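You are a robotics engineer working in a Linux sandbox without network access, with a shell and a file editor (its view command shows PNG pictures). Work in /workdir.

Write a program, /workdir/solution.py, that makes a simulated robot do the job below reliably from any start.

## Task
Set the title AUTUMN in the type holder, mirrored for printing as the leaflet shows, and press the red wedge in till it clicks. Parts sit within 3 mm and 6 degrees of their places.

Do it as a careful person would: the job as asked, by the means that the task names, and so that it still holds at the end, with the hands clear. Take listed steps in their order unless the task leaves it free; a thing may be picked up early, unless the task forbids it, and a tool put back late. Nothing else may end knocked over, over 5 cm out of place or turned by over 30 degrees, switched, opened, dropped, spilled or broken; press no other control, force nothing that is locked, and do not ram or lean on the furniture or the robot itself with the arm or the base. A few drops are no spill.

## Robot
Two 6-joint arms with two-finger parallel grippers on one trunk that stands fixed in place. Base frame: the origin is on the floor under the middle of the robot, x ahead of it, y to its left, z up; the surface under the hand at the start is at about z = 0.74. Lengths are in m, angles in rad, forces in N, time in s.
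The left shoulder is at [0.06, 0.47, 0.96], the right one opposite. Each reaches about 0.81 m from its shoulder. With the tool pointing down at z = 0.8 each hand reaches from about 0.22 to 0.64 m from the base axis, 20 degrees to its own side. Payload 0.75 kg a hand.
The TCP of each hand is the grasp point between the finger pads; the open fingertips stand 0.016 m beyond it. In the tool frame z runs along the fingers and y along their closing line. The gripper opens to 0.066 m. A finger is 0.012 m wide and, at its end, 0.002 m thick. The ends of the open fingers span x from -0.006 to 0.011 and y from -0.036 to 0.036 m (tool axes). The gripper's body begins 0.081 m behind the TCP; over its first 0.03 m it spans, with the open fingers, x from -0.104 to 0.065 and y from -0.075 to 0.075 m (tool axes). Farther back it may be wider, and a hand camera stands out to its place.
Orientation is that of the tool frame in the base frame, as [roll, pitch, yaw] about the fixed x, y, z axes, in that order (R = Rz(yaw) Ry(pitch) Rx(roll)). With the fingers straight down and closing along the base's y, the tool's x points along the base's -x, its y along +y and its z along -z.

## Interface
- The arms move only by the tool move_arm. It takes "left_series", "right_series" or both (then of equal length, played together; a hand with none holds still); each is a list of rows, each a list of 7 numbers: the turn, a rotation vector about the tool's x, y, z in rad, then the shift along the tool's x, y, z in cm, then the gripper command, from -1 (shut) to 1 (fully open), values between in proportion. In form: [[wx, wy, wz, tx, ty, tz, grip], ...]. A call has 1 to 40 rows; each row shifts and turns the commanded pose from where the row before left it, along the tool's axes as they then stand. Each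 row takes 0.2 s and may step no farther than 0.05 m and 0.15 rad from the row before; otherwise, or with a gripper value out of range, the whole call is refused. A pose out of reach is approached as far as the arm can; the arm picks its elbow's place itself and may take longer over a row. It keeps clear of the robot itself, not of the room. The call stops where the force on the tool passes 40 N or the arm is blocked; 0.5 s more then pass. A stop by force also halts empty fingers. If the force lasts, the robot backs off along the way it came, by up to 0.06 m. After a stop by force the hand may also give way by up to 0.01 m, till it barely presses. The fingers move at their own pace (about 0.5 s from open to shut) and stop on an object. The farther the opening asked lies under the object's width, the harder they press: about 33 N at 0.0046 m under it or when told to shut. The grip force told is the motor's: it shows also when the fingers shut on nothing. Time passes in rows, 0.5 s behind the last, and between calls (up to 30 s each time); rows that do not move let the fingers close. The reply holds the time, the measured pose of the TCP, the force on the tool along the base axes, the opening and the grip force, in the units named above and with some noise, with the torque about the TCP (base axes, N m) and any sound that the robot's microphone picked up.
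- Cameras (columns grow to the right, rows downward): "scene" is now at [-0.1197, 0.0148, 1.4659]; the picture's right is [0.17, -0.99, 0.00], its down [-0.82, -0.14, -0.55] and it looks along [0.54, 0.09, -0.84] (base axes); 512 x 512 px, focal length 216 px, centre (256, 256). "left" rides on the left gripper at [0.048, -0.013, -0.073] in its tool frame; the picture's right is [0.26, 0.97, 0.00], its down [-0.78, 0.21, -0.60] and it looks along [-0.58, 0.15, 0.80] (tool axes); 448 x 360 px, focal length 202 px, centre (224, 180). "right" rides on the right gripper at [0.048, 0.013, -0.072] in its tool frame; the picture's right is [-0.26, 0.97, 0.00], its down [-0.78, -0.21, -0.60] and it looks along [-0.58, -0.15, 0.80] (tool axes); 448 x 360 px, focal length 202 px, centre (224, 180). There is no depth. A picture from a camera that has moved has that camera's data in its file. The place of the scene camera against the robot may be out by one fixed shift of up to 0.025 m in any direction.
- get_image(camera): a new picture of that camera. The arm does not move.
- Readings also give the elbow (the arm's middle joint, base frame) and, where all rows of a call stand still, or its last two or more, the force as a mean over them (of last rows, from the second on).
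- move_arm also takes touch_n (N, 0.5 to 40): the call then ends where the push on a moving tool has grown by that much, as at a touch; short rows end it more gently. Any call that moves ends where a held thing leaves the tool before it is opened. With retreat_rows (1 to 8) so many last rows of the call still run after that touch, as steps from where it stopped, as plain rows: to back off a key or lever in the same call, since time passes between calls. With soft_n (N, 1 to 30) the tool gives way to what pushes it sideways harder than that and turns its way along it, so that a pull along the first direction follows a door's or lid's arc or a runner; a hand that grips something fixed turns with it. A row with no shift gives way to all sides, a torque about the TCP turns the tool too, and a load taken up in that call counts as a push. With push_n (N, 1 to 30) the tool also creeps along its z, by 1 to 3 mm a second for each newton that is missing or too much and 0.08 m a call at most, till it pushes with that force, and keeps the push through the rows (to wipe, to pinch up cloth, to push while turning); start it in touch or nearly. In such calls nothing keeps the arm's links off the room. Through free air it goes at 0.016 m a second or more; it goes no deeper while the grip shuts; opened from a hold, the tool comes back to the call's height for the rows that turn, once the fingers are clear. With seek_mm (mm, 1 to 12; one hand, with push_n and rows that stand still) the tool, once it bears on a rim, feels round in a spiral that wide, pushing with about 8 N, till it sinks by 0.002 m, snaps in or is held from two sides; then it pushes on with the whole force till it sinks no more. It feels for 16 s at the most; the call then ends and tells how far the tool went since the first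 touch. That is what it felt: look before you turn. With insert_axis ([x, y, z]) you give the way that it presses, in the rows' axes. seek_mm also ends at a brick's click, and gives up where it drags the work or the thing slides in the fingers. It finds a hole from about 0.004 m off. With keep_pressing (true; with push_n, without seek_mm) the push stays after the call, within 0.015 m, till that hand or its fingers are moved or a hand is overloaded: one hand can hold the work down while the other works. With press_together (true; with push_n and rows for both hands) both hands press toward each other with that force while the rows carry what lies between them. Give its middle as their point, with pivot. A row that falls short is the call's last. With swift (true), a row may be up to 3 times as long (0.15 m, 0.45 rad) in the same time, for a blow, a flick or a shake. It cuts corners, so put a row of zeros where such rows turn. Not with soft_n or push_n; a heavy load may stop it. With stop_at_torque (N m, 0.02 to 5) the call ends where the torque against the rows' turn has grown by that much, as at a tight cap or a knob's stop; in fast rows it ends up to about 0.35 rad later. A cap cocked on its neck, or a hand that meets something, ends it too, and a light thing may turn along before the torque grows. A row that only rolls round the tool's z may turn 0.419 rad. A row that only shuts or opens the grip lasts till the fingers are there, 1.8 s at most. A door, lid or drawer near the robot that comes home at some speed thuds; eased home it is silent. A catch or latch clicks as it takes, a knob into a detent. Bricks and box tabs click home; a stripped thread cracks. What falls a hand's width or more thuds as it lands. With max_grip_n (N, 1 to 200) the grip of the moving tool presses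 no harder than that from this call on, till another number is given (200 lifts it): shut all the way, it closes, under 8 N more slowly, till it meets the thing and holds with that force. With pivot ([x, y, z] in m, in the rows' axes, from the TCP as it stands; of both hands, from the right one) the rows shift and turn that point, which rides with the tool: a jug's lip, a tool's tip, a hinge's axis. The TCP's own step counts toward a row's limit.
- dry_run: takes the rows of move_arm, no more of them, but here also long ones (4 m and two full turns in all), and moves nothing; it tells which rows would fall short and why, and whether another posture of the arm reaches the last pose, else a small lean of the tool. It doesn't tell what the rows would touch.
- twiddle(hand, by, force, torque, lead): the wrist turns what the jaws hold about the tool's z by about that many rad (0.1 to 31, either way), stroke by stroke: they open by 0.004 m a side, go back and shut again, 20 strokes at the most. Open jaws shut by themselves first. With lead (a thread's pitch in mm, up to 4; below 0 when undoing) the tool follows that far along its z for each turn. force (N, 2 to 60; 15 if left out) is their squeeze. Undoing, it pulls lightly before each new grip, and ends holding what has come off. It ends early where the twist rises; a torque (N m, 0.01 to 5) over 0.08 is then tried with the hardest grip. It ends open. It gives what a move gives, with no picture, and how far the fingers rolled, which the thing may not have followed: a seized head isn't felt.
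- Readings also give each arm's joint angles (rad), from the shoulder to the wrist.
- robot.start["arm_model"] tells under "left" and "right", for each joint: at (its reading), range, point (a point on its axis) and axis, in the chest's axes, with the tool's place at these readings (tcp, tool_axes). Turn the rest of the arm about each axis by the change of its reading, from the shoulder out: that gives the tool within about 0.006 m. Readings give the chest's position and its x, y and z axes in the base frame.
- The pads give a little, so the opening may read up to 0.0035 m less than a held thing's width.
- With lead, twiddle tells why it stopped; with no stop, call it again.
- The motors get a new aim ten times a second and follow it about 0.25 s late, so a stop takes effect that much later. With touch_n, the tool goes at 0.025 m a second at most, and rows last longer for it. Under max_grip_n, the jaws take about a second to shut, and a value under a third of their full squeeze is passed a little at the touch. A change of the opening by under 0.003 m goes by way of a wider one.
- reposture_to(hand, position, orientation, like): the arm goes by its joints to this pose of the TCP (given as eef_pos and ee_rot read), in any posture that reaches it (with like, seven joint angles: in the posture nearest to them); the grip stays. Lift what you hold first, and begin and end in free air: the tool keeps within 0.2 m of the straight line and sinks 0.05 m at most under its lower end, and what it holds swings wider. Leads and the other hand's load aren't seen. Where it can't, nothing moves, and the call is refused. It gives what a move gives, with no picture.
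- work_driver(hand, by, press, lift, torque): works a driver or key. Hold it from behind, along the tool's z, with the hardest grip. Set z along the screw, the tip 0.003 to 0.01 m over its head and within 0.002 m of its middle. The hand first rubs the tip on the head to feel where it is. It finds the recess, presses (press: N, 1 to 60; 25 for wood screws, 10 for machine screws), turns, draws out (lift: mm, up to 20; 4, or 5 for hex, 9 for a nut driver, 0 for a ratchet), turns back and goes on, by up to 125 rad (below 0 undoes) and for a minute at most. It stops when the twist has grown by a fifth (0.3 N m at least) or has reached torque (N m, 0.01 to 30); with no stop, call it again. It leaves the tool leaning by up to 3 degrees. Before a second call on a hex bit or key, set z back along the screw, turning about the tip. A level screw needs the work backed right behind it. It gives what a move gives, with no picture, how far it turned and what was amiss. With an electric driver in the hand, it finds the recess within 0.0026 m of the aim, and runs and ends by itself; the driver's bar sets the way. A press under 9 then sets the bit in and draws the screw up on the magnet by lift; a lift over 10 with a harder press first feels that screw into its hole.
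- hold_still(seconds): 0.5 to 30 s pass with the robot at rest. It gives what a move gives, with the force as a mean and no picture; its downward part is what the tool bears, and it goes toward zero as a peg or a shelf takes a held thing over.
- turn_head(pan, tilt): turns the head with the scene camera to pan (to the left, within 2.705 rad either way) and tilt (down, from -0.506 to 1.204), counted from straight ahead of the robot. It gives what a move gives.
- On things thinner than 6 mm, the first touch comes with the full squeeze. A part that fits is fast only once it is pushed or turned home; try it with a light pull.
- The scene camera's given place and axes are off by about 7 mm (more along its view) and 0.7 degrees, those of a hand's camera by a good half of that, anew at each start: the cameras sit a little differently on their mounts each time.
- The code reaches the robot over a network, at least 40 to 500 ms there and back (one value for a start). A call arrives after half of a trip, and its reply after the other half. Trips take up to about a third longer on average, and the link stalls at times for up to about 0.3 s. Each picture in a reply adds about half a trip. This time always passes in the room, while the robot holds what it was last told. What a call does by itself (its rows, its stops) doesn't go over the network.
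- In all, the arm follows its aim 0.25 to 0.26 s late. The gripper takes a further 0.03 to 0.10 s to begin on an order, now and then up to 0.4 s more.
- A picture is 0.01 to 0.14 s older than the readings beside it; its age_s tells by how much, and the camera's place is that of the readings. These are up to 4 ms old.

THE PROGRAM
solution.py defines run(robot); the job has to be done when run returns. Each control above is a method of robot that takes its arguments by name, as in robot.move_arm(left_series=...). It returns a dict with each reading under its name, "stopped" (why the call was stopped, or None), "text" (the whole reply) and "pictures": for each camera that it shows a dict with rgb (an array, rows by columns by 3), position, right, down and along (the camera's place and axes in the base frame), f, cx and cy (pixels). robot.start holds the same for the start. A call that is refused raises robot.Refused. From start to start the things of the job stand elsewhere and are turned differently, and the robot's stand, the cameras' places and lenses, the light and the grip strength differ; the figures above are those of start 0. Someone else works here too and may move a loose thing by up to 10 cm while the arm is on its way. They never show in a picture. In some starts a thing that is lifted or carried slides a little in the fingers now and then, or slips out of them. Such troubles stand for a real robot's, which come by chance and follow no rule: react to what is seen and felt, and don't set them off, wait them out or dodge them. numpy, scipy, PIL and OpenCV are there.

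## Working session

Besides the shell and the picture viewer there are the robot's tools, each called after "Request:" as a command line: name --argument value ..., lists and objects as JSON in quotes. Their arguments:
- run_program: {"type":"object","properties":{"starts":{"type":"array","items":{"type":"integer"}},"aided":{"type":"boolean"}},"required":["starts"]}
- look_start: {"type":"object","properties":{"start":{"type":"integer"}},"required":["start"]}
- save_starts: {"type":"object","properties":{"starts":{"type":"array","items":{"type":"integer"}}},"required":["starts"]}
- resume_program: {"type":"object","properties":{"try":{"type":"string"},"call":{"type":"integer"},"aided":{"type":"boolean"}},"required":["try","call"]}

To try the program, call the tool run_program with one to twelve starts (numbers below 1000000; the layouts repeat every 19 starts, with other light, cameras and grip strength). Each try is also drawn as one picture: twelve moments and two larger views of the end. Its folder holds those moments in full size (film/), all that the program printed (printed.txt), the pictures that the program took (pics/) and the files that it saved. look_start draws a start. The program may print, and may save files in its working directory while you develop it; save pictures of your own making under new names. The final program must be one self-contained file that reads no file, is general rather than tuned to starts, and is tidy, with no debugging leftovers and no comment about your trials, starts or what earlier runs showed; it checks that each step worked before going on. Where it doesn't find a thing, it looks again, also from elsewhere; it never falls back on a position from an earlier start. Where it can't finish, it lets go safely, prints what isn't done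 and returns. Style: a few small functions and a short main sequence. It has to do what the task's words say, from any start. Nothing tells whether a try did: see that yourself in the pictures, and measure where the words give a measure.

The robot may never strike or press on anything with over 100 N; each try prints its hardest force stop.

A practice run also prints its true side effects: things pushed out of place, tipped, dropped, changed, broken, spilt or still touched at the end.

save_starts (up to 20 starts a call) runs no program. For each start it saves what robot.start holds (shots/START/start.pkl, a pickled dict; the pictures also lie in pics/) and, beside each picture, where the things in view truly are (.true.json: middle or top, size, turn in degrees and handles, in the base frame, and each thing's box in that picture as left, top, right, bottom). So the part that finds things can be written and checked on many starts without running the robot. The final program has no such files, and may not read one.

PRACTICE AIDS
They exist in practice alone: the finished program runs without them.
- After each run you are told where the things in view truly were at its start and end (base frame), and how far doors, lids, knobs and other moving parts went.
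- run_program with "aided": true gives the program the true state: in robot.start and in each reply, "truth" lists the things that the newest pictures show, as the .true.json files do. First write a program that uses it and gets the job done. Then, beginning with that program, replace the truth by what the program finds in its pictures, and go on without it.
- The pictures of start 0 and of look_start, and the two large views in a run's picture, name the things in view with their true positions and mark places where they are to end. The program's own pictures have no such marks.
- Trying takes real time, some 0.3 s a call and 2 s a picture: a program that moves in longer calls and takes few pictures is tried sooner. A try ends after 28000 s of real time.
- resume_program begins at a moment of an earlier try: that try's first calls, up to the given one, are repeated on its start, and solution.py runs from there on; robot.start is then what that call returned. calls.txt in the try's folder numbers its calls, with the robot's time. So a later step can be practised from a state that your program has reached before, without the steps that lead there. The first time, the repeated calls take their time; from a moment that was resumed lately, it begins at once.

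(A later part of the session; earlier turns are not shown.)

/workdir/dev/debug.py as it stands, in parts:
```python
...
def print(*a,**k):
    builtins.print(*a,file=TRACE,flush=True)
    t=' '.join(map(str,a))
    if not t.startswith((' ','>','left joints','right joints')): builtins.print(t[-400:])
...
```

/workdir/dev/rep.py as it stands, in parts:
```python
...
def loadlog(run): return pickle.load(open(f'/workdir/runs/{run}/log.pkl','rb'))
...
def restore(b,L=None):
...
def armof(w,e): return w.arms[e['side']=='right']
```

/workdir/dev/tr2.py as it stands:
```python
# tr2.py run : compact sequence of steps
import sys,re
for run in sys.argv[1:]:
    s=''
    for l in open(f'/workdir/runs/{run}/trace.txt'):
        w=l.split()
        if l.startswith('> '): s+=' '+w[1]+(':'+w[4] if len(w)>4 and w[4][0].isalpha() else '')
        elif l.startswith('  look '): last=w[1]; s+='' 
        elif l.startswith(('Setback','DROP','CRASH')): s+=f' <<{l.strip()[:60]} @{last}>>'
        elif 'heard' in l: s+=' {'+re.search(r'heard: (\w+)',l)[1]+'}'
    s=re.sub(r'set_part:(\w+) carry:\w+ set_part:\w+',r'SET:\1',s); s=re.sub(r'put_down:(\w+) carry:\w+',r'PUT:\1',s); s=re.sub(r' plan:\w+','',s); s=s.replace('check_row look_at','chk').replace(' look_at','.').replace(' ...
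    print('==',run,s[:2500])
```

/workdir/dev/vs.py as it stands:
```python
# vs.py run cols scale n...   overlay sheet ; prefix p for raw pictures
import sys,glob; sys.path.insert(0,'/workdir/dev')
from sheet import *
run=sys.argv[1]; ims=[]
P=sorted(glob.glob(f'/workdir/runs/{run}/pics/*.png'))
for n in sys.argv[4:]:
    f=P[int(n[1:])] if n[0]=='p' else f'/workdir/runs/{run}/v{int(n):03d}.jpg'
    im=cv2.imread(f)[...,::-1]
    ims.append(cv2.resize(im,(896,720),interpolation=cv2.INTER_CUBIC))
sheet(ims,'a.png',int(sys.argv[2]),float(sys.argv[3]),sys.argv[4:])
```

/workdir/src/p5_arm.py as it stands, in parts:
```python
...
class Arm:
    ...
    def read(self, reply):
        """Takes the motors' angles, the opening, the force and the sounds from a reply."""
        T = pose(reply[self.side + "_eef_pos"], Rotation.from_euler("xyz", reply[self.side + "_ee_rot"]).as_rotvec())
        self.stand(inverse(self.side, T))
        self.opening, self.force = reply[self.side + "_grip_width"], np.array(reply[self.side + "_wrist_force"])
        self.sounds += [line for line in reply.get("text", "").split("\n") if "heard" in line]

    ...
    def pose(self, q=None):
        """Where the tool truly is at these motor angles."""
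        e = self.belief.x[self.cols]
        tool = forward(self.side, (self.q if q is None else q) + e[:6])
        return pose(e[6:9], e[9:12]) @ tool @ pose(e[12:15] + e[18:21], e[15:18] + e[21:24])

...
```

Request:
run_program --starts '[2008,2009,2010,2011,2012,2013,2014,2015]' --aided true

```text
start 2008: the program ran to its end; ended at 800 s after 358 calls; force stops 0; side effects: none; picture: runs/023_start2008/film.png
truly, at the start (base frame, m): type holder middle [0.475, -0.003, 0.753], turned 72.0 degrees; letter-a type block middle [0.325, 0.179, 0.752], turned 103.0 degrees; letter-u type block middle [0.449, -0.168, 0.752], turned 151.0 degrees; letter-t type block middle [0.364, 0.126, 0.752], turned 51.0 degrees; letter-u type block middle [0.315, 0.072, 0.752], turned 121.0 degrees; letter-m type block middle [0.45, -0.257, 0.752], turned 23.0 degrees; letter-n type block middle [0.43, 0.139, 0.752], turned 165.0 degrees; locking wedge middle [0.363, -0.167, 0.75], turned 161.0 degrees; letter-w type block middle [0.326, -0.067, 0.752], turned -86.0 degrees; letter-v type block middle [0.381, -0.005, 0.752], turned -95.0 degrees; stove pillar middle [0.346, -0.381, 0.773], turned -90.0 degrees; type leaflet middle [0.645, -0.045, 0.873], turned -90.0 degrees; stove pillar middle [0.346, -0.427, 0.773], turned -90.0 degrees; tealight middle [0.486, -0.425, 0.747], turned -90.0 degrees; pillar rack middle [0.346, -0.45, 0.746], turned -90.0 degrees; stove pillar middle [0.346, -0.473, 0.773], turned -90.0 degrees
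truly, at the end (base frame, m): type holder middle [0.475, -0.003, 0.753], turned 72.0 degrees; letter-a type block middle [0.496, 0.064, 0.766], turned 72.0 degrees; letter-u type block middle [0.476, -0.001, 0.766], turned 72.0 degrees; letter-t type block middle [0.483, 0.02, 0.766], turned 72.0 degrees; letter-u type block middle [0.489, 0.041, 0.766], turned 72.0 degrees; letter-m type block middle [0.468, -0.026, 0.766], turned 72.0 degrees; letter-n type block middle [0.458, -0.056, 0.766], turned 72.0 degrees; locking wedge middle [0.451, -0.176, 0.747], turned 146.0 degrees; letter-w type block middle [0.326, -0.067, 0.752], turned -86.0 degrees; letter-v type block middle [0.381, -0.005, 0.752], turned -95.0 degrees; stove pillar middle [0.346, -0.381, 0.773], turned -90.0 degrees; type leaflet middle [0.645, -0.045, 0.873], turned -90.0 degrees; tealight middle [0.486, -0.425, 0.747], turned -90.0 degrees; stove pillar middle [0.346, -0.427, 0.773], turned -90.0 degrees; pillar rack middle [0.346, -0.45, 0.746], turned -90.0 degrees; stove pillar middle [0.346, -0.473, 0.773], turned -90.0 degrees
truly, parts that move: door lever turns from 0 (shut) to 40 (open) degrees: -0 at the start, -0 to -0 on the way, -0 at the end
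DROP T table
Setback: let fall.
DROP wedge table
Setback: let fall.
solution.py:1644: RuntimeWarning: invalid value encountered in arcsin
  print('>',name,'call',DBG['calls'],*[np.array(x)*1e3 if type(x) is tuple else x.kind if isinstance(x,Thing) else ('%s lean %d open %d'%(x.arm.side,round(np.degrees(np.arcsin(x.tool[2,0]))),x.opening*1e3)) if type(x).__name__=='Grip' else x if isinstance(x,str) else x[:3,3] if getattr(x,'shape',None)==(4,4) else '' for x in a])
sin(x.tool[2,0]))),x.opening*1e3)) if type(x).__name__=='Grip' else x if isinstance(x,str) else x[:3,3] if getattr(x,'shape',None)==(4,4) else '' for x in a])
                                                                                                                                                       ~~~~~^^^^^^^^^^^^^^^^^^^^^^^^^^^^^^^^^^^^
ValueError: cannot convert float NaN to integer

latched False row AUTUMN done: calls 358 looks 84 real 801s

start 2009: the program ran to its end; ended at 1588 s after 700 calls; force stops 0; side effects: none; picture: runs/023_start2009/film.png
truly, at the start (base frame, m): type holder middle [0.518, 0.031, 0.753], turned 74.0 degrees; letter-a type block middle [0.408, 0.177, 0.752], turned 81.0 degrees; letter-u type block middle [0.505, -0.167, 0.752], turned 156.0 degrees; letter-t type block middle [0.348, -0.089, 0.752], turned 6.0 degrees; letter-u type block middle [0.398, -0.093, 0.752], turned -95.0 degrees; letter-m type block middle [0.405, -0.178, 0.752], turned -157.0 degrees; letter-n type block middle [0.352, 0.143, 0.752], turned 113.0 degrees; locking wedge middle [0.452, -0.194, 0.75], turned -9.0 degrees; stove pillar middle [0.396, -0.331, 0.773], turned -90.0 degrees; letter-w type block middle [0.376, -0.017, 0.752], turned -86.0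 degrees; stove pillar middle [0.396, -0.377, 0.773], turned -90.0 degrees; letter-v type block middle [0.431, 0.045, 0.752], turned -95.0 degrees; stove pillar middle [0.396, -0.423, 0.773], turned -90.0 degrees; pillar rack middle [0.396, -0.4, 0.746], turned -90.0 degrees; tealight middle [0.536, -0.375, 0.747], turned -90.0 degrees; seal handle middle [0.396, -0.469, 0.777], turned -90.0 degrees
truly, at the end (base frame, m): type holder middle [0.518, 0.031, 0.753], turned 74.0 degrees; letter-a type block middle [0.536, 0.099, 0.766], turned 74.0 degrees; letter-u type block middle [0.518, 0.033, 0.766], turned 74.0 degrees; letter-t type block middle [0.525, 0.054, 0.766], turned 74.0 degrees; letter-u type block middle [0.53, 0.076, 0.766], turned 74.0 degrees; letter-m type block middle [0.511, 0.007, 0.766], turned 74.0 degrees; letter-n type block middle [0.503, -0.021, 0.766], turned 74.0 degrees; locking wedge middle [0.497, -0.042, 0.764], turned 74.0 degrees; stove pillar middle [0.396, -0.377, 0.773], turned -90.0 degrees; stove pillar middle [0.396, -0.331, 0.773], turned -90.0 degrees; stove pillar middle [0.396, -0.423, 0.773], turned -90.0 degrees; seal handle middle [0.396, -0.469, 0.777], turned -90.0 degrees; pillar rack middle [0.396, -0.4, 0.746], turned -90.0 degrees; tealight middle [0.536, -0.375, 0.747], turned -90.0 degrees; sealing set board middle [0.516, -0.525, 0.747], turned -90.0 degrees; melting spoon middle [0.376, -0.664, 0.748], turned -90.0 degrees
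DROP A table
Setback: let fall.
Setback: the A and the holder don't both show where they should.
Setback: the A and the holder don't both show where they should.
Setback: the U isn't where it was.
DROP wedge holder
Setback: let fall.
Setback: the wedge isn't to be seen.
Setback: the wedge isn't to be seen.
Setback: the wedge isn't to be seen.
!! call 694 ['heard: snap']
AUTUMN is set and the wedge has clicked in.
latched True row AUTUMNw done: calls 700 looks 181 real 1650s

start 2010: the program ran to its end; ended at 2388 s after 886 calls; force stops 0; side effects: none; picture: runs/023_start2010/film.png
truly, at the start (base frame, m): type holder middle [0.54, -0.118, 0.753], turned -89.0 degrees; letter-a type block middle [0.364, 0.052, 0.752], turned -61.0 degrees; letter-u type block middle [0.487, -0.317, 0.752], turned -120.0 degrees; letter-t type block middle [0.428, -0.28, 0.752], turned 60.0 degrees; letter-u type block middle [0.491, 0.03, 0.752], turned 99.0 degrees; letter-m type block middle [0.363, -0.334, 0.752], turned -143.0 degrees; letter-n type block middle [0.463, -0.108, 0.752], turned 0.0 degrees; locking wedge middle [0.553, 0.026, 0.75], turned -15.0 degrees; letter-w type block middle [0.376, -0.117, 0.752], turned -86.0 degrees; stove pillar middle [0.396, -0.431, 0.773], turned -90.0 degrees; letter-v type block middle [0.431, -0.055, 0.752], turned -95.0 degrees; stove pillar middle [0.396, -0.477, 0.773], turned -90.0 degrees; stove pillar middle [0.396, -0.523, 0.773], turned -90.0 degrees; pillar rack middle [0.396, -0.5, 0.746], turned -90.0 degrees; seal handle middle [0.396, -0.569, 0.777], turned -90.0 degrees; tealight middle [0.536, -0.475, 0.747], turned -90.0 degrees
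truly, at the end (base frame, m): type holder middle [0.54, -0.118, 0.753], turned -89.0 degrees; letter-a type block middle [0.541, -0.189, 0.766], turned -89.0 degrees; letter-u type block middle [0.541, -0.164, 0.766], turned -89.0 degrees; letter-t type block middle [0.54, -0.142, 0.766], turned -89.0 degrees; letter-u type block middle [0.54, -0.12, 0.766], turned -89.0 degrees; letter-m type block middle [0.54, -0.093, 0.766], turned -89.0 degrees; letter-n type block middle [0.539, -0.064, 0.766], turned -89.0 degrees; locking wedge middle [0.349, 0.062, 0.755], turned -49.0 degrees; stove pillar middle [0.396, -0.431, 0.773], turned -90.0 degrees; stove pillar middle [0.396, -0.477, 0.773], turned -90.0 degrees; stove pillar middle [0.396, -0.523, 0.773], turned -90.0 degrees; pillar rack middle [0.396, -0.5, 0.746], turned -90.0 degrees; seal handle middle [0.396, -0.569, 0.777], turned -90.0 degrees; letter-w type block middle [0.376, -0.115, 0.752], turned -87.0 degrees; tealight middle [0.536, -0.475, 0.747], turned -90.0 degrees; door lever middle [0.656, 0.362, 1.021], turned to -0.0 degrees (shut 0.0, open 40.0)
truly, parts that move: door lever turns from 0 (shut) to 40 (open) degrees: -0 at the start, -0 to -0 on the way, -0 at the end
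DROP U table
Setback: let fall.
!! find_in_hand look 47 U False [-0.4 -2.2 0.0 0.0 -0.0 0.9]
DROP wedge table
Setback: let fall.
!! find_in_hand look 114 wedge True [3.8 -3.6 1.2 0.7 -0.4 2.6]
Setback: the wedge isn't where it was.
!! find_in_hand look 153 wedge False [-4.0 0.5 -0.0 -0.0 -0.0 14.4]
!! find_in_hand look 171 wedge False [0.2 0.1 -0.0 -0.0 -0.0 -14.9]
Setback: the wedge isn't to be seen.
Setback: the wedge isn't to be seen.
Setback: the wedge isn't to be seen.
Setback: the wedge isn't to be seen.
Setback: the wedge isn't where it was.
Setback: the wedge isn't to be seen.
Setback: the wedge isn't where it was.
Not done: still to be set: wedge; the wedge isn't pressed in.
latched False row AUTUMN done: calls 886 looks 262 real 2320s

start 2011: the program ran to its end; ended at 1115 s after 484 calls; force stops 0; side effects: none; picture: runs/023_start2011/film.png
truly, at the start (base frame, m): type holder middle [0.507, 0.046, 0.753], turned -82.0 degrees; letter-a type block middle [0.509, -0.112, 0.752], turned -8.0 degrees; letter-u type block middle [0.546, -0.202, 0.752], turned -31.0 degrees; letter-t type block middle [0.399, 0.177, 0.752], turned 147.0 degrees; letter-u type block middle [0.411, -0.082, 0.752], turned -78.0 degrees; letter-m type block middle [0.436, -0.218, 0.752], turned 48.0 degrees; letter-n type block middle [0.53, 0.197, 0.752], turned -7.0 degrees; locking wedge middle [0.352, 0.058, 0.75], turned 64.0 degrees; stove pillar middle [0.396, -0.331, 0.773], turned -90.0 degrees; stove pillar middle [0.396, -0.377, 0.773], turned -90.0 degrees; letter-w type block middle [0.376, -0.017, 0.752], turned -86.0 degrees; stove pillar middle [0.396, -0.423, 0.773], turned -90.0 degrees; pillar rack middle [0.396, -0.4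, 0.746], turned -90.0 degrees; seal handle middle [0.396, -0.469, 0.777], turned -90.0 degrees; tealight middle [0.536, -0.375, 0.747], turned -90.0 degrees; letter-v type block middle [0.431, 0.045, 0.752], turned -95.0 degrees
truly, at the end (base frame, m): type holder middle [0.507, 0.046, 0.753], turned -82.0 degrees; letter-a type block middle [0.517, -0.024, 0.766], turned -82.0 degrees; letter-u type block middle [0.508, 0.043, 0.766], turned -82.0 degrees; letter-t type block middle [0.511, 0.022, 0.766], turned -82.0 degrees; letter-u type block middle [0.514, 0.0, 0.766], turned -82.0 degrees; letter-m type block middle [0.504, 0.07, 0.766], turned -82.0 degrees; letter-n type block middle [0.501, 0.099, 0.766], turned -82.0 degrees; locking wedge middle [0.497, 0.121, 0.764], turned -82.0 degrees; stove pillar middle [0.396, -0.377, 0.773], turned -90.0 degrees; stove pillar middle [0.396, -0.331, 0.773], turned -90.0 degrees; stove pillar middle [0.396, -0.423, 0.773], turned -90.0 degrees; seal handle middle [0.396, -0.469, 0.777], turned -90.0 degrees; pillar rack middle [0.396, -0.4, 0.746], turned -90.0 degrees; tealight middle [0.536, -0.375, 0.747], turned -90.0 degrees; sealing set board middle [0.516, -0.525, 0.747], turned -90.0 degrees; melting spoon middle [0.376, -0.664, 0.748], turned -90.0 degrees
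DROP M table
Setback: let fall.
DROP wedge table
Setback: let fall.
!! call 476 ['heard: snap']
AUTUMN is set and the wedge has clicked in.
latched True row AUTUMNw done: calls 484 looks 125 real 1159s

start 2012: the program ran to its end; ended at 895 s after 458 calls; force stops 0; side effects: none; picture: runs/023_start2012/film.png
truly, at the start (base frame, m): type holder middle [0.539, -0.045, 0.753], turned -94.0 degrees; letter-a type block middle [0.452, 0.051, 0.752], turned -21.0 degrees; letter-u type block middle [0.447, -0.057, 0.752], turned -85.0 degrees; letter-t type block middle [0.553, -0.239, 0.752], turned 165.0 degrees; letter-u type block middle [0.513, 0.151, 0.752], turned -163.0 degrees; letter-m type block middle [0.377, -0.125, 0.752], turned -133.0 degrees; letter-n type block middle [0.36, 0.065, 0.752], turned 128.0 degrees; locking wedge middle [0.489, -0.18, 0.75], turned -127.0 degrees; letter-w type block middle [0.376, -0.067, 0.752], turned -86.0 degrees; letter-v type block middle [0.431, -0.005, 0.752], turned -95.0 degrees; stove pillar middle [0.396, -0.381, 0.773], turned -90.0 degrees; stove pillar middle [0.396, -0.427, 0.773], turned -90.0 degrees; type leaflet middle [0.695, -0.079, 0.873], turned -91.0 degrees; door lever middle [0.656, 0.411, 1.021], turned to -0.0 degrees (shut 0.0, open 40.0); pillar rack middle [0.396, -0.45, 0.746], turned -90.0 degrees; stove pillar middle [0.396, -0.473, 0.773], turned -90.0 degrees
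truly, at the end (base frame, m): type holder middle [0.538, -0.045, 0.753], turned -93.0 degrees; letter-a type block middle [0.535, -0.115, 0.766], turned -93.0 degrees; letter-u type block middle [0.536, -0.091, 0.766], turned -93.0 degrees; letter-t type block middle [0.537, -0.069, 0.766], turned -93.0 degrees; letter-u type block middle [0.539, -0.047, 0.766], turned -93.0 degrees; letter-m type block middle [0.54, -0.02, 0.766], turned -93.0 degrees; letter-n type block middle [0.542, 0.009, 0.766], turned -93.0 degrees; locking wedge middle [0.542, 0.031, 0.764], turned -94.0 degrees; stove pillar middle [0.396, -0.381, 0.773], turned -90.0 degrees; stove pillar middle [0.396, -0.427, 0.773], turned -90.0 degrees; stove pillar middle [0.396, -0.473, 0.773], turned -90.0 degrees; pillar rack middle [0.396, -0.45, 0.746], turned -90.0 degrees; seal handle middle [0.396, -0.519, 0.777], turned -90.0 degrees; tealight middle [0.536, -0.425, 0.747], turned -90.0 degrees; letter-w type block middle [0.376, -0.067, 0.752], turned -86.0 degrees; sealing set board middle [0.516, -0.575, 0.747], turned -90.0 degrees
truly, parts that move: door lever turns from 0 (shut) to 40 (open) degrees: -0 at the start, -0 to -0 on the way, -0 at the end
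DROP U table
Setback: let fall.
DROP wedge table
Setback: let fall.
!! call 449 ['heard: snap']
AUTUMN is set and the wedge has clicked in.
latched True row AUTUMNw done: calls 458 looks 105 real 943s

start 2013: the program ran to its end; ended at 1574 s after 623 calls; force stops 0; side effects: wax pillar0 tipped; wax pillar0 was pushed out of place; picture: runs/023_start2013/film.png
truly, at the start (base frame, m): type holder middle [0.491, -0.002, 0.753], turned -89.0 degrees; letter-a type block middle [0.404, 0.05, 0.752], turned 38.0 degrees; letter-u type block middle [0.381, -0.09, 0.752], turned -141.0 degrees; letter-t type block middle [0.453, -0.237, 0.752], turned 122.0 degrees; letter-u type block middle [0.298, -0.205, 0.752], turned 173.0 degrees; letter-m type block middle [0.381, -0.281, 0.752], turned -113.0 degrees; letter-n type block middle [0.33, 0.12, 0.752], turned -85.0 degrees; locking wedge middle [0.313, 0.054, 0.75], turned -152.0 degrees; letter-w type block middle [0.326, -0.067, 0.752], turned -86.0 degrees; letter-v type block middle [0.381, -0.005, 0.752], turned -95.0 degrees; stove pillar middle [0.346, -0.381, 0.773], turned -90.0 degrees; door lever middle [0.606, 0.411, 1.021], turned to -0.0 degrees (shut 0.0, open 40.0); stove pillar middle [0.346, -0.427, 0.773], turned -90.0 degrees; type leaflet middle [0.644, -0.038, 0.873], turned -92.0 degrees; stove pillar middle [0.346, -0.473, 0.773], turned -90.0 degrees; pillar rack middle [0.346, -0.45, 0.746], turned -90.0 degrees
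truly, at the end (base frame, m): type holder middle [0.491, -0.002, 0.753], turned -89.0 degrees; letter-a type block middle [0.492, -0.073, 0.766], turned -89.0 degrees; letter-u type block middle [0.493, -0.049, 0.766], turned -89.0 degrees; letter-t type block middle [0.492, -0.027, 0.766], turned -89.0 degrees; letter-u type block middle [0.491, -0.005, 0.766], turned -89.0 degrees; letter-m type block middle [0.491, 0.022, 0.766], turned -89.0 degrees; letter-n type block middle [0.491, 0.051, 0.766], turned -89.0 degrees; locking wedge middle [0.537, 0.064, 0.75], turned -10.0 degrees; stove pillar middle [0.346, -0.426, 0.773], turned -97.0 degrees; stove pillar middle [0.346, -0.473, 0.773], turned -90.0 degrees; stove pillar middle [0.337, -0.304, 0.746], turned 110.0 degrees; pillar rack middle [0.346, -0.45, 0.746], turned -90.0 degrees; seal handle middle [0.346, -0.519, 0.777], turned -90.0 degrees; tealight middle [0.486, -0.425, 0.747], turned -90.0 degrees; square seal head middle [0.361, -0.6, 0.75], turned -78.0 degrees; door lever middle [0.606, 0.411, 1.021], turned to -0.0 degrees (shut 0.0, open 40.0)
truly, parts that move: door lever turns from 0 (shut) to 40 (open) degrees: -0 at the start, -0 to -0 on the way, -0 at the end
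Setback: the A isn't where it was.
DROP U table
Setback: let fall.
DROP wedge holder
Setback: let fall.
Setback: the wedge isn't where it was.
Setback: the wedge isn't where it was.
Setback: no hand can take the wedge.
Setback: the wedge isn't where it was.
Setback: the wedge isn't where it was.
Setback: the wedge isn't to be seen.
Setback: the wedge isn't where it was.
Setback: the wedge isn't where it was.
Setback: the wedge isn't to be seen.
Not done: still to be set: wedge; the wedge isn't pressed in.
latched False row AUTUMN done: calls 623 looks 186 real 1593s

start 2014: the program ran to its end; ended at 1047 s after 339 calls; force stops 0; side effects: none; picture: runs/023_start2014/film.png
truly, at the start (base frame, m): type holder middle [0.494, -0.007, 0.753], turned -90.0 degrees; letter-a type block middle [0.449, 0.27, 0.752], turned 141.0 degrees; letter-u type block middle [0.356, -0.209, 0.752], turned -26.0 degrees; letter-t type block middle [0.354, -0.146, 0.752], turned -127.0 degrees; letter-u type block middle [0.322, -0.03, 0.752], turned -39.0 degrees; letter-m type block middle [0.487, -0.167, 0.752], turned -175.0 degrees; letter-n type block middle [0.474, 0.183, 0.752], turned 28.0 degrees; locking wedge middle [0.312, 0.091, 0.75], turned 79.0 degrees; stove pillar middle [0.346, -0.281, 0.773], turned -90.0 degrees; stove pillar middle [0.346, -0.327, 0.773], turned -90.0 degrees; letter-v type block middle [0.381, 0.095, 0.752], turned -95.0 degrees; letter-w type block middle [0.326, 0.033, 0.752], turned -86.0 degrees; stove pillar middle [0.346, -0.373, 0.773], turned -90.0 degrees; pillar rack middle [0.346, -0.35, 0.746], turned -90.0 degrees; seal handle middle [0.346, -0.419, 0.777], turned -90.0 degrees; tealight middle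 [0.486, -0.325, 0.747], turned -90.0 degrees
truly, at the end (base frame, m): type holder middle [0.494, -0.007, 0.753], turned -90.0 degrees; letter-a type block middle [0.494, -0.077, 0.766], turned -92.0 degrees; letter-u type block middle [0.356, -0.209, 0.752], turned -26.0 degrees; letter-t type block middle [0.354, -0.146, 0.752], turned -127.0 degrees; letter-u type block middle [0.497, -0.046, 0.771], turned -81.0 degrees; letter-m type block middle [0.487, -0.167, 0.752], turned -175.0 degrees; letter-n type block middle [0.474, 0.183, 0.752], turned 28.0 degrees; locking wedge middle [0.312, 0.091, 0.75], turned 79.0 degrees; seal handle middle [0.346, -0.419, 0.777], turned -90.0 degrees; stove pillar middle [0.346, -0.373, 0.773], turned -90.0 degrees; stove pillar middle [0.346, -0.327, 0.773], turned -90.0 degrees; stove pillar middle [0.346, -0.281, 0.773], turned -90.0 degrees; pillar rack middle [0.346, -0.35, 0.746], turned -90.0 degrees; square seal head middle [0.361, -0.5, 0.75], turned -78.0 degrees; tealight middle [0.486, -0.325, 0.747], turned -90.0 degrees; sealing set board middle [0.466, -0.475, 0.747], turned -90.0 degrees
truly, parts that move: door lever turns from 0 (shut) to 40 (open) degrees: -0 at the start, -0 to -0 on the way, -0 at the end
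DROP U holder
Setback: let fall.
Setback: no hand can take the U.
Setback: no hand can take the U.
Setback: no hand can take the U.
Setback: no hand can take the U.
Setback: no hand can take the U.
Setback: no hand can take the U.
Setback: no hand can take the U.
Setback: no hand can take the U.
Setback: no hand can take the U.
Not done: still to be set: U, T, U, M, N, wedge; the wedge isn't pressed in.
latched False row A done: calls 339 looks 125 real 1032s

start 2015: the program ran to its end; ended at 1019 s after 419 calls; force stops 0; side effects: none; picture: runs/023_start2015/film.png
truly, at the start (base frame, m): type holder middle [0.408, -0.037, 0.753], turned 89.0 degrees; letter-a type block middle [0.303, 0.131, 0.752], turned 41.0 degrees; letter-u type block middle [0.435, -0.222, 0.752], turned -142.0 degrees; letter-t type block middle [0.381, -0.194, 0.752], turned -102.0 degrees; letter-u type block middle [0.384, -0.268, 0.752], turned 23.0 degrees; letter-m type block middle [0.285, -0.203, 0.752], turned -161.0 degrees; letter-n type block middle [0.427, 0.131, 0.752], turned -122.0 degrees; locking wedge middle [0.333, 0.061, 0.75], turned -98.0 degrees; stove pillar middle [0.296, -0.381, 0.773], turned -90.0 degrees; letter-v type block middle [0.331, -0.005, 0.752], turned -95.0 degrees; type leaflet middle [0.597, -0.126, 0.873], turned -89.0 degrees; stove pillar middle [0.296, -0.427, 0.773], turned -90.0 degrees; letter-w type block middle [0.276, -0.067, 0.752], turned -86.0 degrees; tealight middle [0.436, -0.425, 0.747], turned -90.0 degrees; stove pillar middle [0.296, -0.473, 0.773], turned -90.0 degrees; pillar rack middle [0.296, -0.45, 0.746], turned -90.0 degrees
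truly, at the end (base frame, m): type holder middle [0.408, -0.037, 0.753], turned 89.0 degrees; letter-a type block middle [0.409, 0.034, 0.766], turned 89.0 degrees; letter-u type block middle [0.409, 0.01, 0.766], turned 89.0 degrees; letter-t type block middle [0.409, -0.012, 0.766], turned 89.0 degrees; letter-u type block middle [0.409, -0.034, 0.766], turned 89.0 degrees; letter-m type block middle [0.408, -0.061, 0.766], turned 89.0 degrees; letter-n type block middle [0.407, -0.09, 0.766], turned 89.0 degrees; locking wedge middle [0.407, -0.113, 0.764], turned 89.0 degrees; stove pillar middle [0.296, -0.381, 0.773], turned -90.0 degrees; stove pillar middle [0.296, -0.427, 0.773], turned -90.0 degrees; stove pillar middle [0.296, -0.473, 0.773], turned -90.0 degrees; pillar rack middle [0.296, -0.45, 0.746], turned -90.0 degrees; seal handle middle [0.296, -0.519, 0.777], turned -90.0 degrees; tealight middle [0.436, -0.425, 0.747], turned -90.0 degrees; door lever middle [0.556, 0.411, 1.021], turned to -0.0 degrees (shut 0.0, open 40.0); square seal head middle [0.311, -0.6, 0.75], turned -78.0 degrees
truly, parts that move: door turns from 0 (shut) to 100 (open) degrees: 0 at the start, 0 to 0 on the way, 0 at the end; door lever turns from 0 (shut) to 40 (open) degrees: -0 at the start, -0 to -0 on the way, -0 at the end
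DROP M holder
Setback: let fall.
DROP wedge holder
Setback: let fall.
!! call 413 ['heard: snap']
AUTUMN is set and the wedge has clicked in.
latched True row AUTUMNw done: calls 419 looks 117 real 1041s
```

```bash
cd /workdir; sed -i 's/np.arcsin(x.tool\[2,0\])/np.arcsin(np.clip(x.tool[2,0],-1,1))/' dev/debug.py; python dev/tr2.py 023_start2013 023_start2009 023_start2010 023_start2014; cat > dev/t44.py <<'E'
exec(open('/workdir/dev/rep.py').read())
L=loadlog(sys.argv[1]); last=None
for e in L['log']:
    p=sorted([tuple(np.round(t['centre'],3))+(t['yaw'],) for t in e['truth'] if 'pillar' in t['name'] and 'rack' not in t['name']])
    odd=[x for x in p if abs(x[2]-0.773)>0.002 or abs(x[3]+90)>1]
    w=restore(e['before']); a=armof(w,e)
    if p: print(e['n'],e['call'],e['side'][0],a.pose()[:3,3].round(3),len(p),[[float(v) for v in x] for x in odd])
E
python dev/t44.py 023_start2013 | head -50
```

```text
== 023_start2013  survey pick:A <<the A isn't where it was. @6>> RS check_row pick:A PUT:A pick:A SET:A chk pick:U SET:U chk pick:T SET:T chk pick:U PUT:U <<DROP U table @40>> <<let fall. @40>> RS chk pick:U SET:U chk pick:M SET:M chk. pick:N SET:N chk. pick:wedge set_part:wedge carry:wedge <<DROP wedge holder @72>> <<let fall. @72>> RS chk. search:wedge. find_stray:wedge..... pick:wedge <<the wedge isn't where it was. @83>> RS chk. press_down:N poke chk search:wedge. find_stray:wedge..... pick:wedge <<the wedge isn't where it was. @97>> RS chk. search:wedge. find_stray:wedge..... <<no hand can take the wedge. @107>> RS chk. search:wedge. find_stray:wedge..... pick:wedge <<the wedge isn't where it was. @118>> RS chk. search:wedge. find_stray:wedge..... pick:wedge <<the wedge isn't where it was. @129>> RS chk. press_down:N poke chk. search:wedge. find_stray:wedge.....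 find_stray:wedge. find_stray:wedge. find_stray:wedge. find_stray:wedge <<the wedge isn't to be seen. @146>> RS chk. search:wedge. find_stray:wedge..... pick:wedge <<the wedge isn't where it was. @158>> RS chk. press_down:N poke chk search:wedge. find_stray:wedge..... pick:wedge <<the wedge isn't where it was. @172>> RS chk. search:wedge. find_stray:wedge..... find_stray:wedge. find_stray:wedge. find_stray:wedge <<the wedge isn't to be seen. @185>> withdraw
== 023_start2009  survey pick:A set_part:A carry:A <<DROP A table @7>> <<let fall. @7>> RS check_row pick:A SET:A <<the A and the holder don't both show where they sho @19>> RS PUT:A check_row search:A. pick:A SET:A <<the A and the holder don't both show where they sho @33>> RS PUT:A check_row search:A. pick:A SET:A chk pick:U PUT:U pick:U <<the U isn't where it was. @52>> RS chk pick:U PUT:U pick:U SET:U chk pick:T PUT:T pick:T SET:T chk pick:U PUT:U pick:U SET:U chk pick:M SET:M chk. pick:N PUT:N pick:N SET:N chk. press_down:A poke chk pick:wedge set_part:wedge carry:wedge <<DROP wedge holder @112>> <<let fall. @112>> RS chk search:wedge. find_stray:wedge..... find_stray:wedge. find_stray:wedge <<the wedge isn't to be seen. @124>> RS chk. search:wedge. find_stray:wedge. find_stray:wedge. find_stray:wedge <<the wedge isn't to be seen. @135>> RS chk. press_down:A poke chk search:wedge. find_stray:wedge. find_stray:wedge..... find_stray:wedge <<the wedge isn't to be seen. @150>> RS chk. search:wedge. find_stray:wedge..... pick:wedge PUT:wedge search:wedge. find_stray:wedge..... pick:wedge SET:wedge chk press_down:wedge poke {snap} chk withdraw
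== 023_start2010  survey pick:A SET:A chk pick:U SET:U chk pick:T SET:T chk pick:U PUT:U <<DROP U table @28>> <<let fall. @28>> RS chk poke chk search:U. find_stray:U. find_stray:U. find_stray:U..... pick:U PUT:U search:U. find_stray:U..... pick:U PUT:U search:U. find_stray:U..... pick:U PUT:U search:U. pick:U SET:U chk pick:M SET:M chk. press_down:U poke chk pick:N PUT:N pick:N SET:N chk. pick:wedge PUT:wedge <<DROP wedge table @96>> <<let fall. @96>> RS chk. search:wedge. find_stray:wedge. find_stray:wedge. find_stray:wedge..... pick:wedge PUT:wedge search:wedge. find_stray:wedge..... pick:wedge <<the wedge isn't where it was. @121>> RS chk. search:wedge. find_stray:wedge..... find_stray:wedge. find_stray:wedge..... pick:wedge PUT:wedge search:wedge. find_stray:wedge..... pick:wedge PUT:wedge search:wedge. find_stray:wedge..... pick:wedge PUT:wedge search:wedge. find_stray:wedge..... pick:wedge PUT:wedge search:wedge. find_stray:wedge. find_stray:wedge. find_stray:wedge. find_stray:wedge. find_stray:wedge. find_stray:wedge <<the wedge isn't to be seen. @177>> RS chk. search:wedge. find_stray:wedge. find_stray:wedge. find_stray:wedge. find_stray:wedge. find_stray:wedge <<the wedge isn't to be seen. @190>> RS chk. search:wedge. find_stray:wedge. find_stray:wedge. find_stray:wedge. find_stray:wedge. find_stray:wedge <<the wedge isn't to be seen. @203>> RS chk. search:wedge. find_stray:wedge. find_stray:wedge. find_stray:wedge. find_stray:wedge. find_stray:wedge <<the wedge isn't to be seen. @216>> RS chk. search:wedge. find_stray:wedge..... pick:wedge <<the wedge isn't where it was. @231>> RS chk. search:wedge. find_stray:wedge. find_stray:wedge. find_stray:wedge. find_stray:wedge. find_stray:wedge <<the wedge isn't to be seen. @244>> RS chk. search:wedge. find_stray:wedge.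 find_stray:wedge. find_stray:wedge..... pick:wedge <<the wedge isn't where it was. @261>> withdraw
== 023_start2014  survey pick:A PUT:A pick:A SET:A chk pick:U set_part:U carry:U <<DROP U holder @19>> <<let fall. @19>> RS chk search:U. find_stray:U..... <<no hand can take the U. @30>> RS chk search:U. find_stray:U..... <<no hand can take the U. @41>> RS chk search:U. find_stray:U..... <<no hand can take the U. @53>> RS chk search:U. find_stray:U..... <<no hand can take the U. @65>> RS chk search:U. find_stray:U..... find_stray:U..... <<no hand can take the U. @80>> RS chk search:U. find_stray:U..... <<no hand can take the U. @91>> RS chk search:U. find_stray:U..... <<no hand can take the U. @102>> RS chk search:U. find_stray:U..... <<no hand can take the U. @113>> RS chk search:U. find_stray:U..... <<no hand can take the U. @124>> withdraw
0 3 l [0.295 0.13  0.936] 3 []
1 5 l [0.361 0.133 0.935] 3 []
2 7 l [0.405 0.132 0.934] 3 []
10 27 r [ 0.284 -0.105  0.956] 3 []
22 79 r [ 0.482 -0.078  0.834] 2 []
55 212 r [ 0.384 -0.289  0.804] 1 []
70 267 r [ 0.474 -0.098  0.816] 1 [[0.337, -0.304, 0.746, 110.0]]
71 270 l [0.326 0.064 0.793] 1 [[0.337, -0.304, 0.746, 110.0]]
72 273 l [0.325 0.06  0.768] 1 [[0.337, -0.304, 0.746, 110.0]]
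73 281 l [0.293 0.128 0.939] 1 [[0.337, -0.304, 0.746, 110.0]]
74 283 l [0.361 0.13  0.928] 1 [[0.337, -0.304, 0.746, 110.0]]
75 285 l [0.401 0.13  0.931] 1 [[0.337, -0.304, 0.746, 110.0]]
76 288 r [ 0.288 -0.139  0.927] 1 [[0.337, -0.304, 0.746, 110.0]]
77 290 r [ 0.358 -0.132  0.932] 1 [[0.337, -0.304, 0.746, 110.0]]
78 292 r [ 0.4   -0.134  0.932] 1 [[0.337, -0.304, 0.746, 110.0]]
87 313 r [ 0.286 -0.1    0.956] 3 [[0.337, -0.304, 0.746, 110.0], [0.346, -0.426, 0.773, -97.0]]
88 315 r [ 0.355 -0.099  0.961] 1 [[0.337, -0.304, 0.746, 110.0]]
93 351 l [ 0.454 -0.018  0.823] 1 [[0.337, -0.304, 0.746, 110.0]]
101 370 r [ 0.269 -0.072  0.929] 1 [[0.337, -0.304, 0.746, 110.0]]
111 393 r [ 0.297 -0.134  0.925] 2 [[0.337, -0.304, 0.746, 110.0]]
112 395 r [ 0.369 -0.134  0.93 ] 1 [[0.337, -0.304, 0.746, 110.0]]
122 420 r [ 0.283 -0.104  0.96 ] 3 [[0.337, -0.304, 0.746, 110.0], [0.346, -0.426, 0.773, -97.0]]
123 422 r [ 0.353 -0.101  0.961] 1 [[0.337, -0.304, 0.746, 110.0]]
133 445 r [ 0.27  -0.07   0.928] 1 [[0.337, -0.304, 0.746, 110.0]]
144 498 r [ 0.488 -0.36   0.813] 2 [[0.337, -0.304, 0.746, 110.0], [0.346, -0.426, 0.773, -97.0]]
145 500 r [ 0.335 -0.313  0.831] 3 [[0.337, -0.304, 0.746, 110.0], [0.346, -0.426, 0.773, -97.0]]
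147 506 r [ 0.295 -0.133  0.936] 3 [[0.337, -0.304, 0.746, 110.0], [0.346, -0.426, 0.773, -97.0]]
148 508 r [ 0.362 -0.129  0.929] 1 [[0.337, -0.304, 0.746, 110.0]]
156 526 l [0.516 0.105 0.809] 2 [[0.346, -0.426, 0.773, -97.0]]
162 541 r [ 0.292 -0.109  0.953] 3 [[0.337, -0.304, 0.746, 110.0], [0.346, -0.426, 0.773, -97.0]]
163 543 r [ 0.365 -0.111  0.957] 1 [[0.337, -0.304, 0.746, 110.0]]
176 596 r [ 0.272 -0.071  0.926] 1 [[0.337, -0.304, 0.746, 110.0]]
184 619 r [ 0.485 -0.311  0.823] 3 [[0.337, -0.304, 0.746, 110.0], [0.346, -0.426, 0.773, -97.0]]
185 622 r [ 0.314 -0.261  0.816] 1 [[0.337, -0.304, 0.746, 110.0]]
```

```bash
cd /workdir; awk '/look 53 /{f=1} f{print} /look 58 /{exit}' runs/023_start2013/trace.txt | cut -c1-200; python dev/vs.py 023_start2013 2 0.6 54 55 56 57; cat > dev/t45.py <<'E'
exec(open('/workdir/dev/rep.py').read())
L=loadlog('023_start2013')
for n in (55,56):
    e=L['log'][n]; w=restore(e['before'],L); a=armof(w,e); T=a.pose()
    print(n,a.side,a.q.round(2),T[:3,3],'z',T[:3,2].round(2),'x',T[:3,0].round(2))
    print([(t['name'],t['centre'],t.get('size')) for t in e['truth']])
E
python dev/t45.py
```

```text
  look 53 call 201 r 0.2s U+0.77/34 T+0.84/54 U+0.85/43 V-1.00/10 holder+0.81/88 jump [0.2 0.0 0.1 0.1 -0.0 -0.1] | held in holder [-4.6 0.2 18.7 -0.6 -0.2 0.3] in hand [0.8 0.1 -1.4 -0.1 1.6 0.0]
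      follow ask [-8.9  0.   6.5  0.  14.4 -9.3] miss [  2.5  -0.1   3.5   2.  -10.6  -3.3] play [-2  8  3 -1 12 -2]
      follow ask [  0.    0.   -4.7 -10.8  10.2  10.2] miss [-1.6  1.3 -4.5  2.5  8.6  1.5] play [ 0  7 -3 -2  1  2]
      follow ask [ 0.   0.   2.9  2.6 -6.7 -5.3] miss [-0.2 -0.4 -1.6 -1.7  3.2  4.3] play [ 0  7  5  3 -5 -6]
    settle 3  from [-6.8 0.2 2.7 -0.6 -0.2 0.3] to [0.3 0.2 0.4 -1.4 -1.1 0.4] F [-11.5 -10.9   1. ]
      follow ask [  0.  -48.3 -13.  -12.3  56.5  26.7] miss [ -0.4  16.1 -12.6   6.6   6.1   1. ] play [  0 -12  -3 -11   1   2]
> check_row call 207 
> look_at call 207   
      follow ask [  178.7  -171.5   263.3  -627.2   -11.8 -1159.4] miss [ 0.8 -8.8 11.7  2.3 -3.7 -7.5] play [  2 -12   3  -1  -2  -1]
  look 54 call 209 r 0.7s A+0.81/57 U+0.95/64 T+1.00/43 U+1.00/59 W+0.98/93 V+0.95/62 wedge+0.96/35 holder+0.84/195 jump [0.8 2.8 1.2 -0.1 -0.3 -0.1]
  row True A[70.0 -0.5 15.0 -0.9 1.7 -0.0] U[46.0 0.3 15.4 -0.3 -0.5 0.2] T[25.1 -0.2 15.0 -0.4 -3.1 0.4] U[1.0 -0.1 15.2 0.4 -1.7 -0.3]
> plan call 209  M 
> pick call 209  M right lean 40 open 46
      follow ask [-685.7 -538.4 1410.5 1898.7 -552.6 2793.1] miss [  7.7 -14.   -0.9   3.2   3.9   9.7] play [ -2 -12   3   1  -1   2]
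  look 55 call 212 r 0.8s W-1.00/17 M+0.98/88 jump [-4.7 0.5 0.4 -0.1 -0.2 0.1]
      follow ask [   9.    52.5    0.    94.6   -4.9 -103.3] miss [-4.1  6.6  6.5 -3.3  6.3 -4.7] play [ 6 12 -3  1 -8 -2]
      follow ask [ -4.5   0.  -18.2 -35.7   7.3  34.8] miss [-0.3  3.4  2.   0.8  1.8  3.1] play [-2  9 -4 -1  1  2]
    settle 2  from [0.8 0.7 15.0 0.2 0.6 -0.3] to [0.8 -1.3 -1.4 -0.6 0.3 0.0] F [-5.3 -0.4  2.5]
      follow ask [   5.5   68.9   -8.7  106.8    0.  -124.9] miss [-6.4 -1.   1.1 -8.3  6.   3.1] play [ 8 12 -4  2 -5 -1]
      follow ask [ 9.7  0.   0.  19.3 -7.2 -9.7] miss [ 7.  -0.6  0.6  8.1 -4.4 -2. ] play [ 2 13 -4  1 -1 -2]
    settle 2  from [0.8 -1.4 18.6 -0.6 0.3 0.0] to [-1.0 -1.0 -0.1 0.3 -0.1 -0.2] F [-3.  -1.   2.8]
  look 56 call 217 r 0.3s M+0.95/92 jump [-0.4 0.4 0.6 0.0 0.1 0.0]
    settle 0  from [-1.1 -0.5 -0.8 0.3 -0.0 -0.2] to [-1.1 -0.5 -0.8 0.3 -0.0 -0.2] F [-3.  -1.   2.8]
> set_part call 218  M 
> carry call 218  M [0.497 0.032 0.793]
      follow ask [  466.9   548.4 -1481.3 -1146.5   311.4  1444.2] miss [ -1.9   2.9  -1.6 -11.6   2.4   5.5] play [ 5 12  4  1 -1 -1]
  look 57 call 221 r 0.4s A+0.86/47 U+0.94/62 T+0.87/46 U+1.00/68 M+0.94/92 N+0.94/80 wedge+0.85/33 holder+0.86/125 jump [-0.2 1.2 0.9 0.0 0.2 0.2] | held in holder [-31.4 1.4 51.9 0.1 -0.8 0.3] in ha
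> set_part call 221  M 
      follow ask [  0.   11.   20.   34.5 -29.6 -32.5] miss [-0.6  1.8 -7.8 -5.3  7.9  3.5] play [ 5 12  3  1 -2 -1]
    settle 1  from [1.4 1.4 9.9 0.1 -0.8 0.3] to [0.4 0.4 0.9 -0.0 -0.1 0.2] F [-4.1 -3.8  2.5]
  look 58 call 223 r 0.2s A+0.84/21 U+0.94/62 T+0.81/50 U+1.00/74 M+0.95/92 N+0.96/61 wedge+0.87/23 holder+0.88/115 jump [-0.1 0.2 0.1 -0.0 -0.0 0.1] | held in holder [-32.6 0.3 42.8 -0.1 0.1 0.3] in 
55 right [0.23 0.33 2.41 1.65 0.55 0.66] [ 0.384 -0.289  0.804] z [ 0.26  0.6  -0.76] x [0.3  0.7  0.65]
[('type holder', [0.491, -0.002, 0.753], [0.194, 0.06, 0.027]), ('letter-a type block', [0.492, -0.073, 0.766], [0.025, 0.03, 0.023]), ('letter-u type block', [0.492, -0.048, 0.766], [0.023, 0.03, 0.023]), ('letter-t type block', [0.492, -0.026, 0.766], [0.021, 0.03, 0.023]), ('letter-u type block', [0.491, -0.003, 0.766], [0.023, 0.03, 0.023]), ('letter-m type block', [0.381, -0.281, 0.752], [0.031, 0.03, 0.023]), ('letter-n type block', [0.33, 0.12, 0.752], [0.027, 0.03, 0.023]), ('locking wedge', [0.313, 0.054, 0.75], [0.014, 0.029, 0.02]), ('stove pillar', [0.346, -0.381, 0.773], [0.012, 0.012, 0.056]), ('pillar rack', [0.346, -0.45, 0.746], [0.18, 0.05, 0.012]), ('tealight', [0.486, -0.425, 0.747], [0.038, 0.038, 0.015]), ('seal handle', [0.346, -0.519, 0.777], [0.024, 0.024, 0.066]), ('letter-w type block', [0.326, -0.067, 0.752], [0.035, 0.03, 0.023]), ('letter-v type block', [0.381, -0.005, 0.752], [0.019, 0.03, 0.023]), ('sealing set board', [0.466, -0.575, 0.747], [0.17, 0.092, 0.014]), ('square seal head', [0.361, -0.6, 0.75], [0.024, 0.024, 0.021])]
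56 right [0.24 0.46 2.4  1.84 0.56 0.46] [ 0.383 -0.289  0.766] z [ 0.26  0.59 -0.77] x [0.3  0.71 0.64]
[('type holder', [0.491, -0.002, 0.753], [0.194, 0.06, 0.027]), ('letter-a type block', [0.492, -0.073, 0.766], [0.025, 0.03, 0.023]), ('letter-u type block', [0.492, -0.048, 0.766], [0.023, 0.03, 0.023]), ('letter-t type block', [0.492, -0.026, 0.766], [0.021, 0.03, 0.023]), ('letter-u type block', [0.491, -0.003, 0.766], [0.023, 0.03, 0.023]), ('letter-m type block', [0.381, -0.281, 0.752], [0.031, 0.03, 0.023]), ('letter-n type block', [0.33, 0.12, 0.752], [0.027, 0.03, 0.023]), ('locking wedge', [0.313, 0.054, 0.75], [0.014, 0.029, 0.02]), ('pillar rack', [0.346, -0.45, 0.746], [0.18, 0.05, 0.012]), ('tealight', [0.486, -0.425, 0.747], [0.038, 0.038, 0.015]), ('letter-w type block', [0.326, -0.067, 0.752], [0.035, 0.03, 0.023]), ('seal handle', [0.346, -0.519, 0.777], [0.024, 0.024, 0.066]), ('letter-v type block', [0.381, -0.005, 0.752], [0.019, 0.03, 0.023]), ('sealing set board', [0.466, -0.575, 0.747], [0.17, 0.092, 0.014]), ('square seal head', [0.361, -0.6, 0.75], [0.024, 0.024, 0.021]), ('door lever', [0.606, 0.411, 1.021], None)]
```

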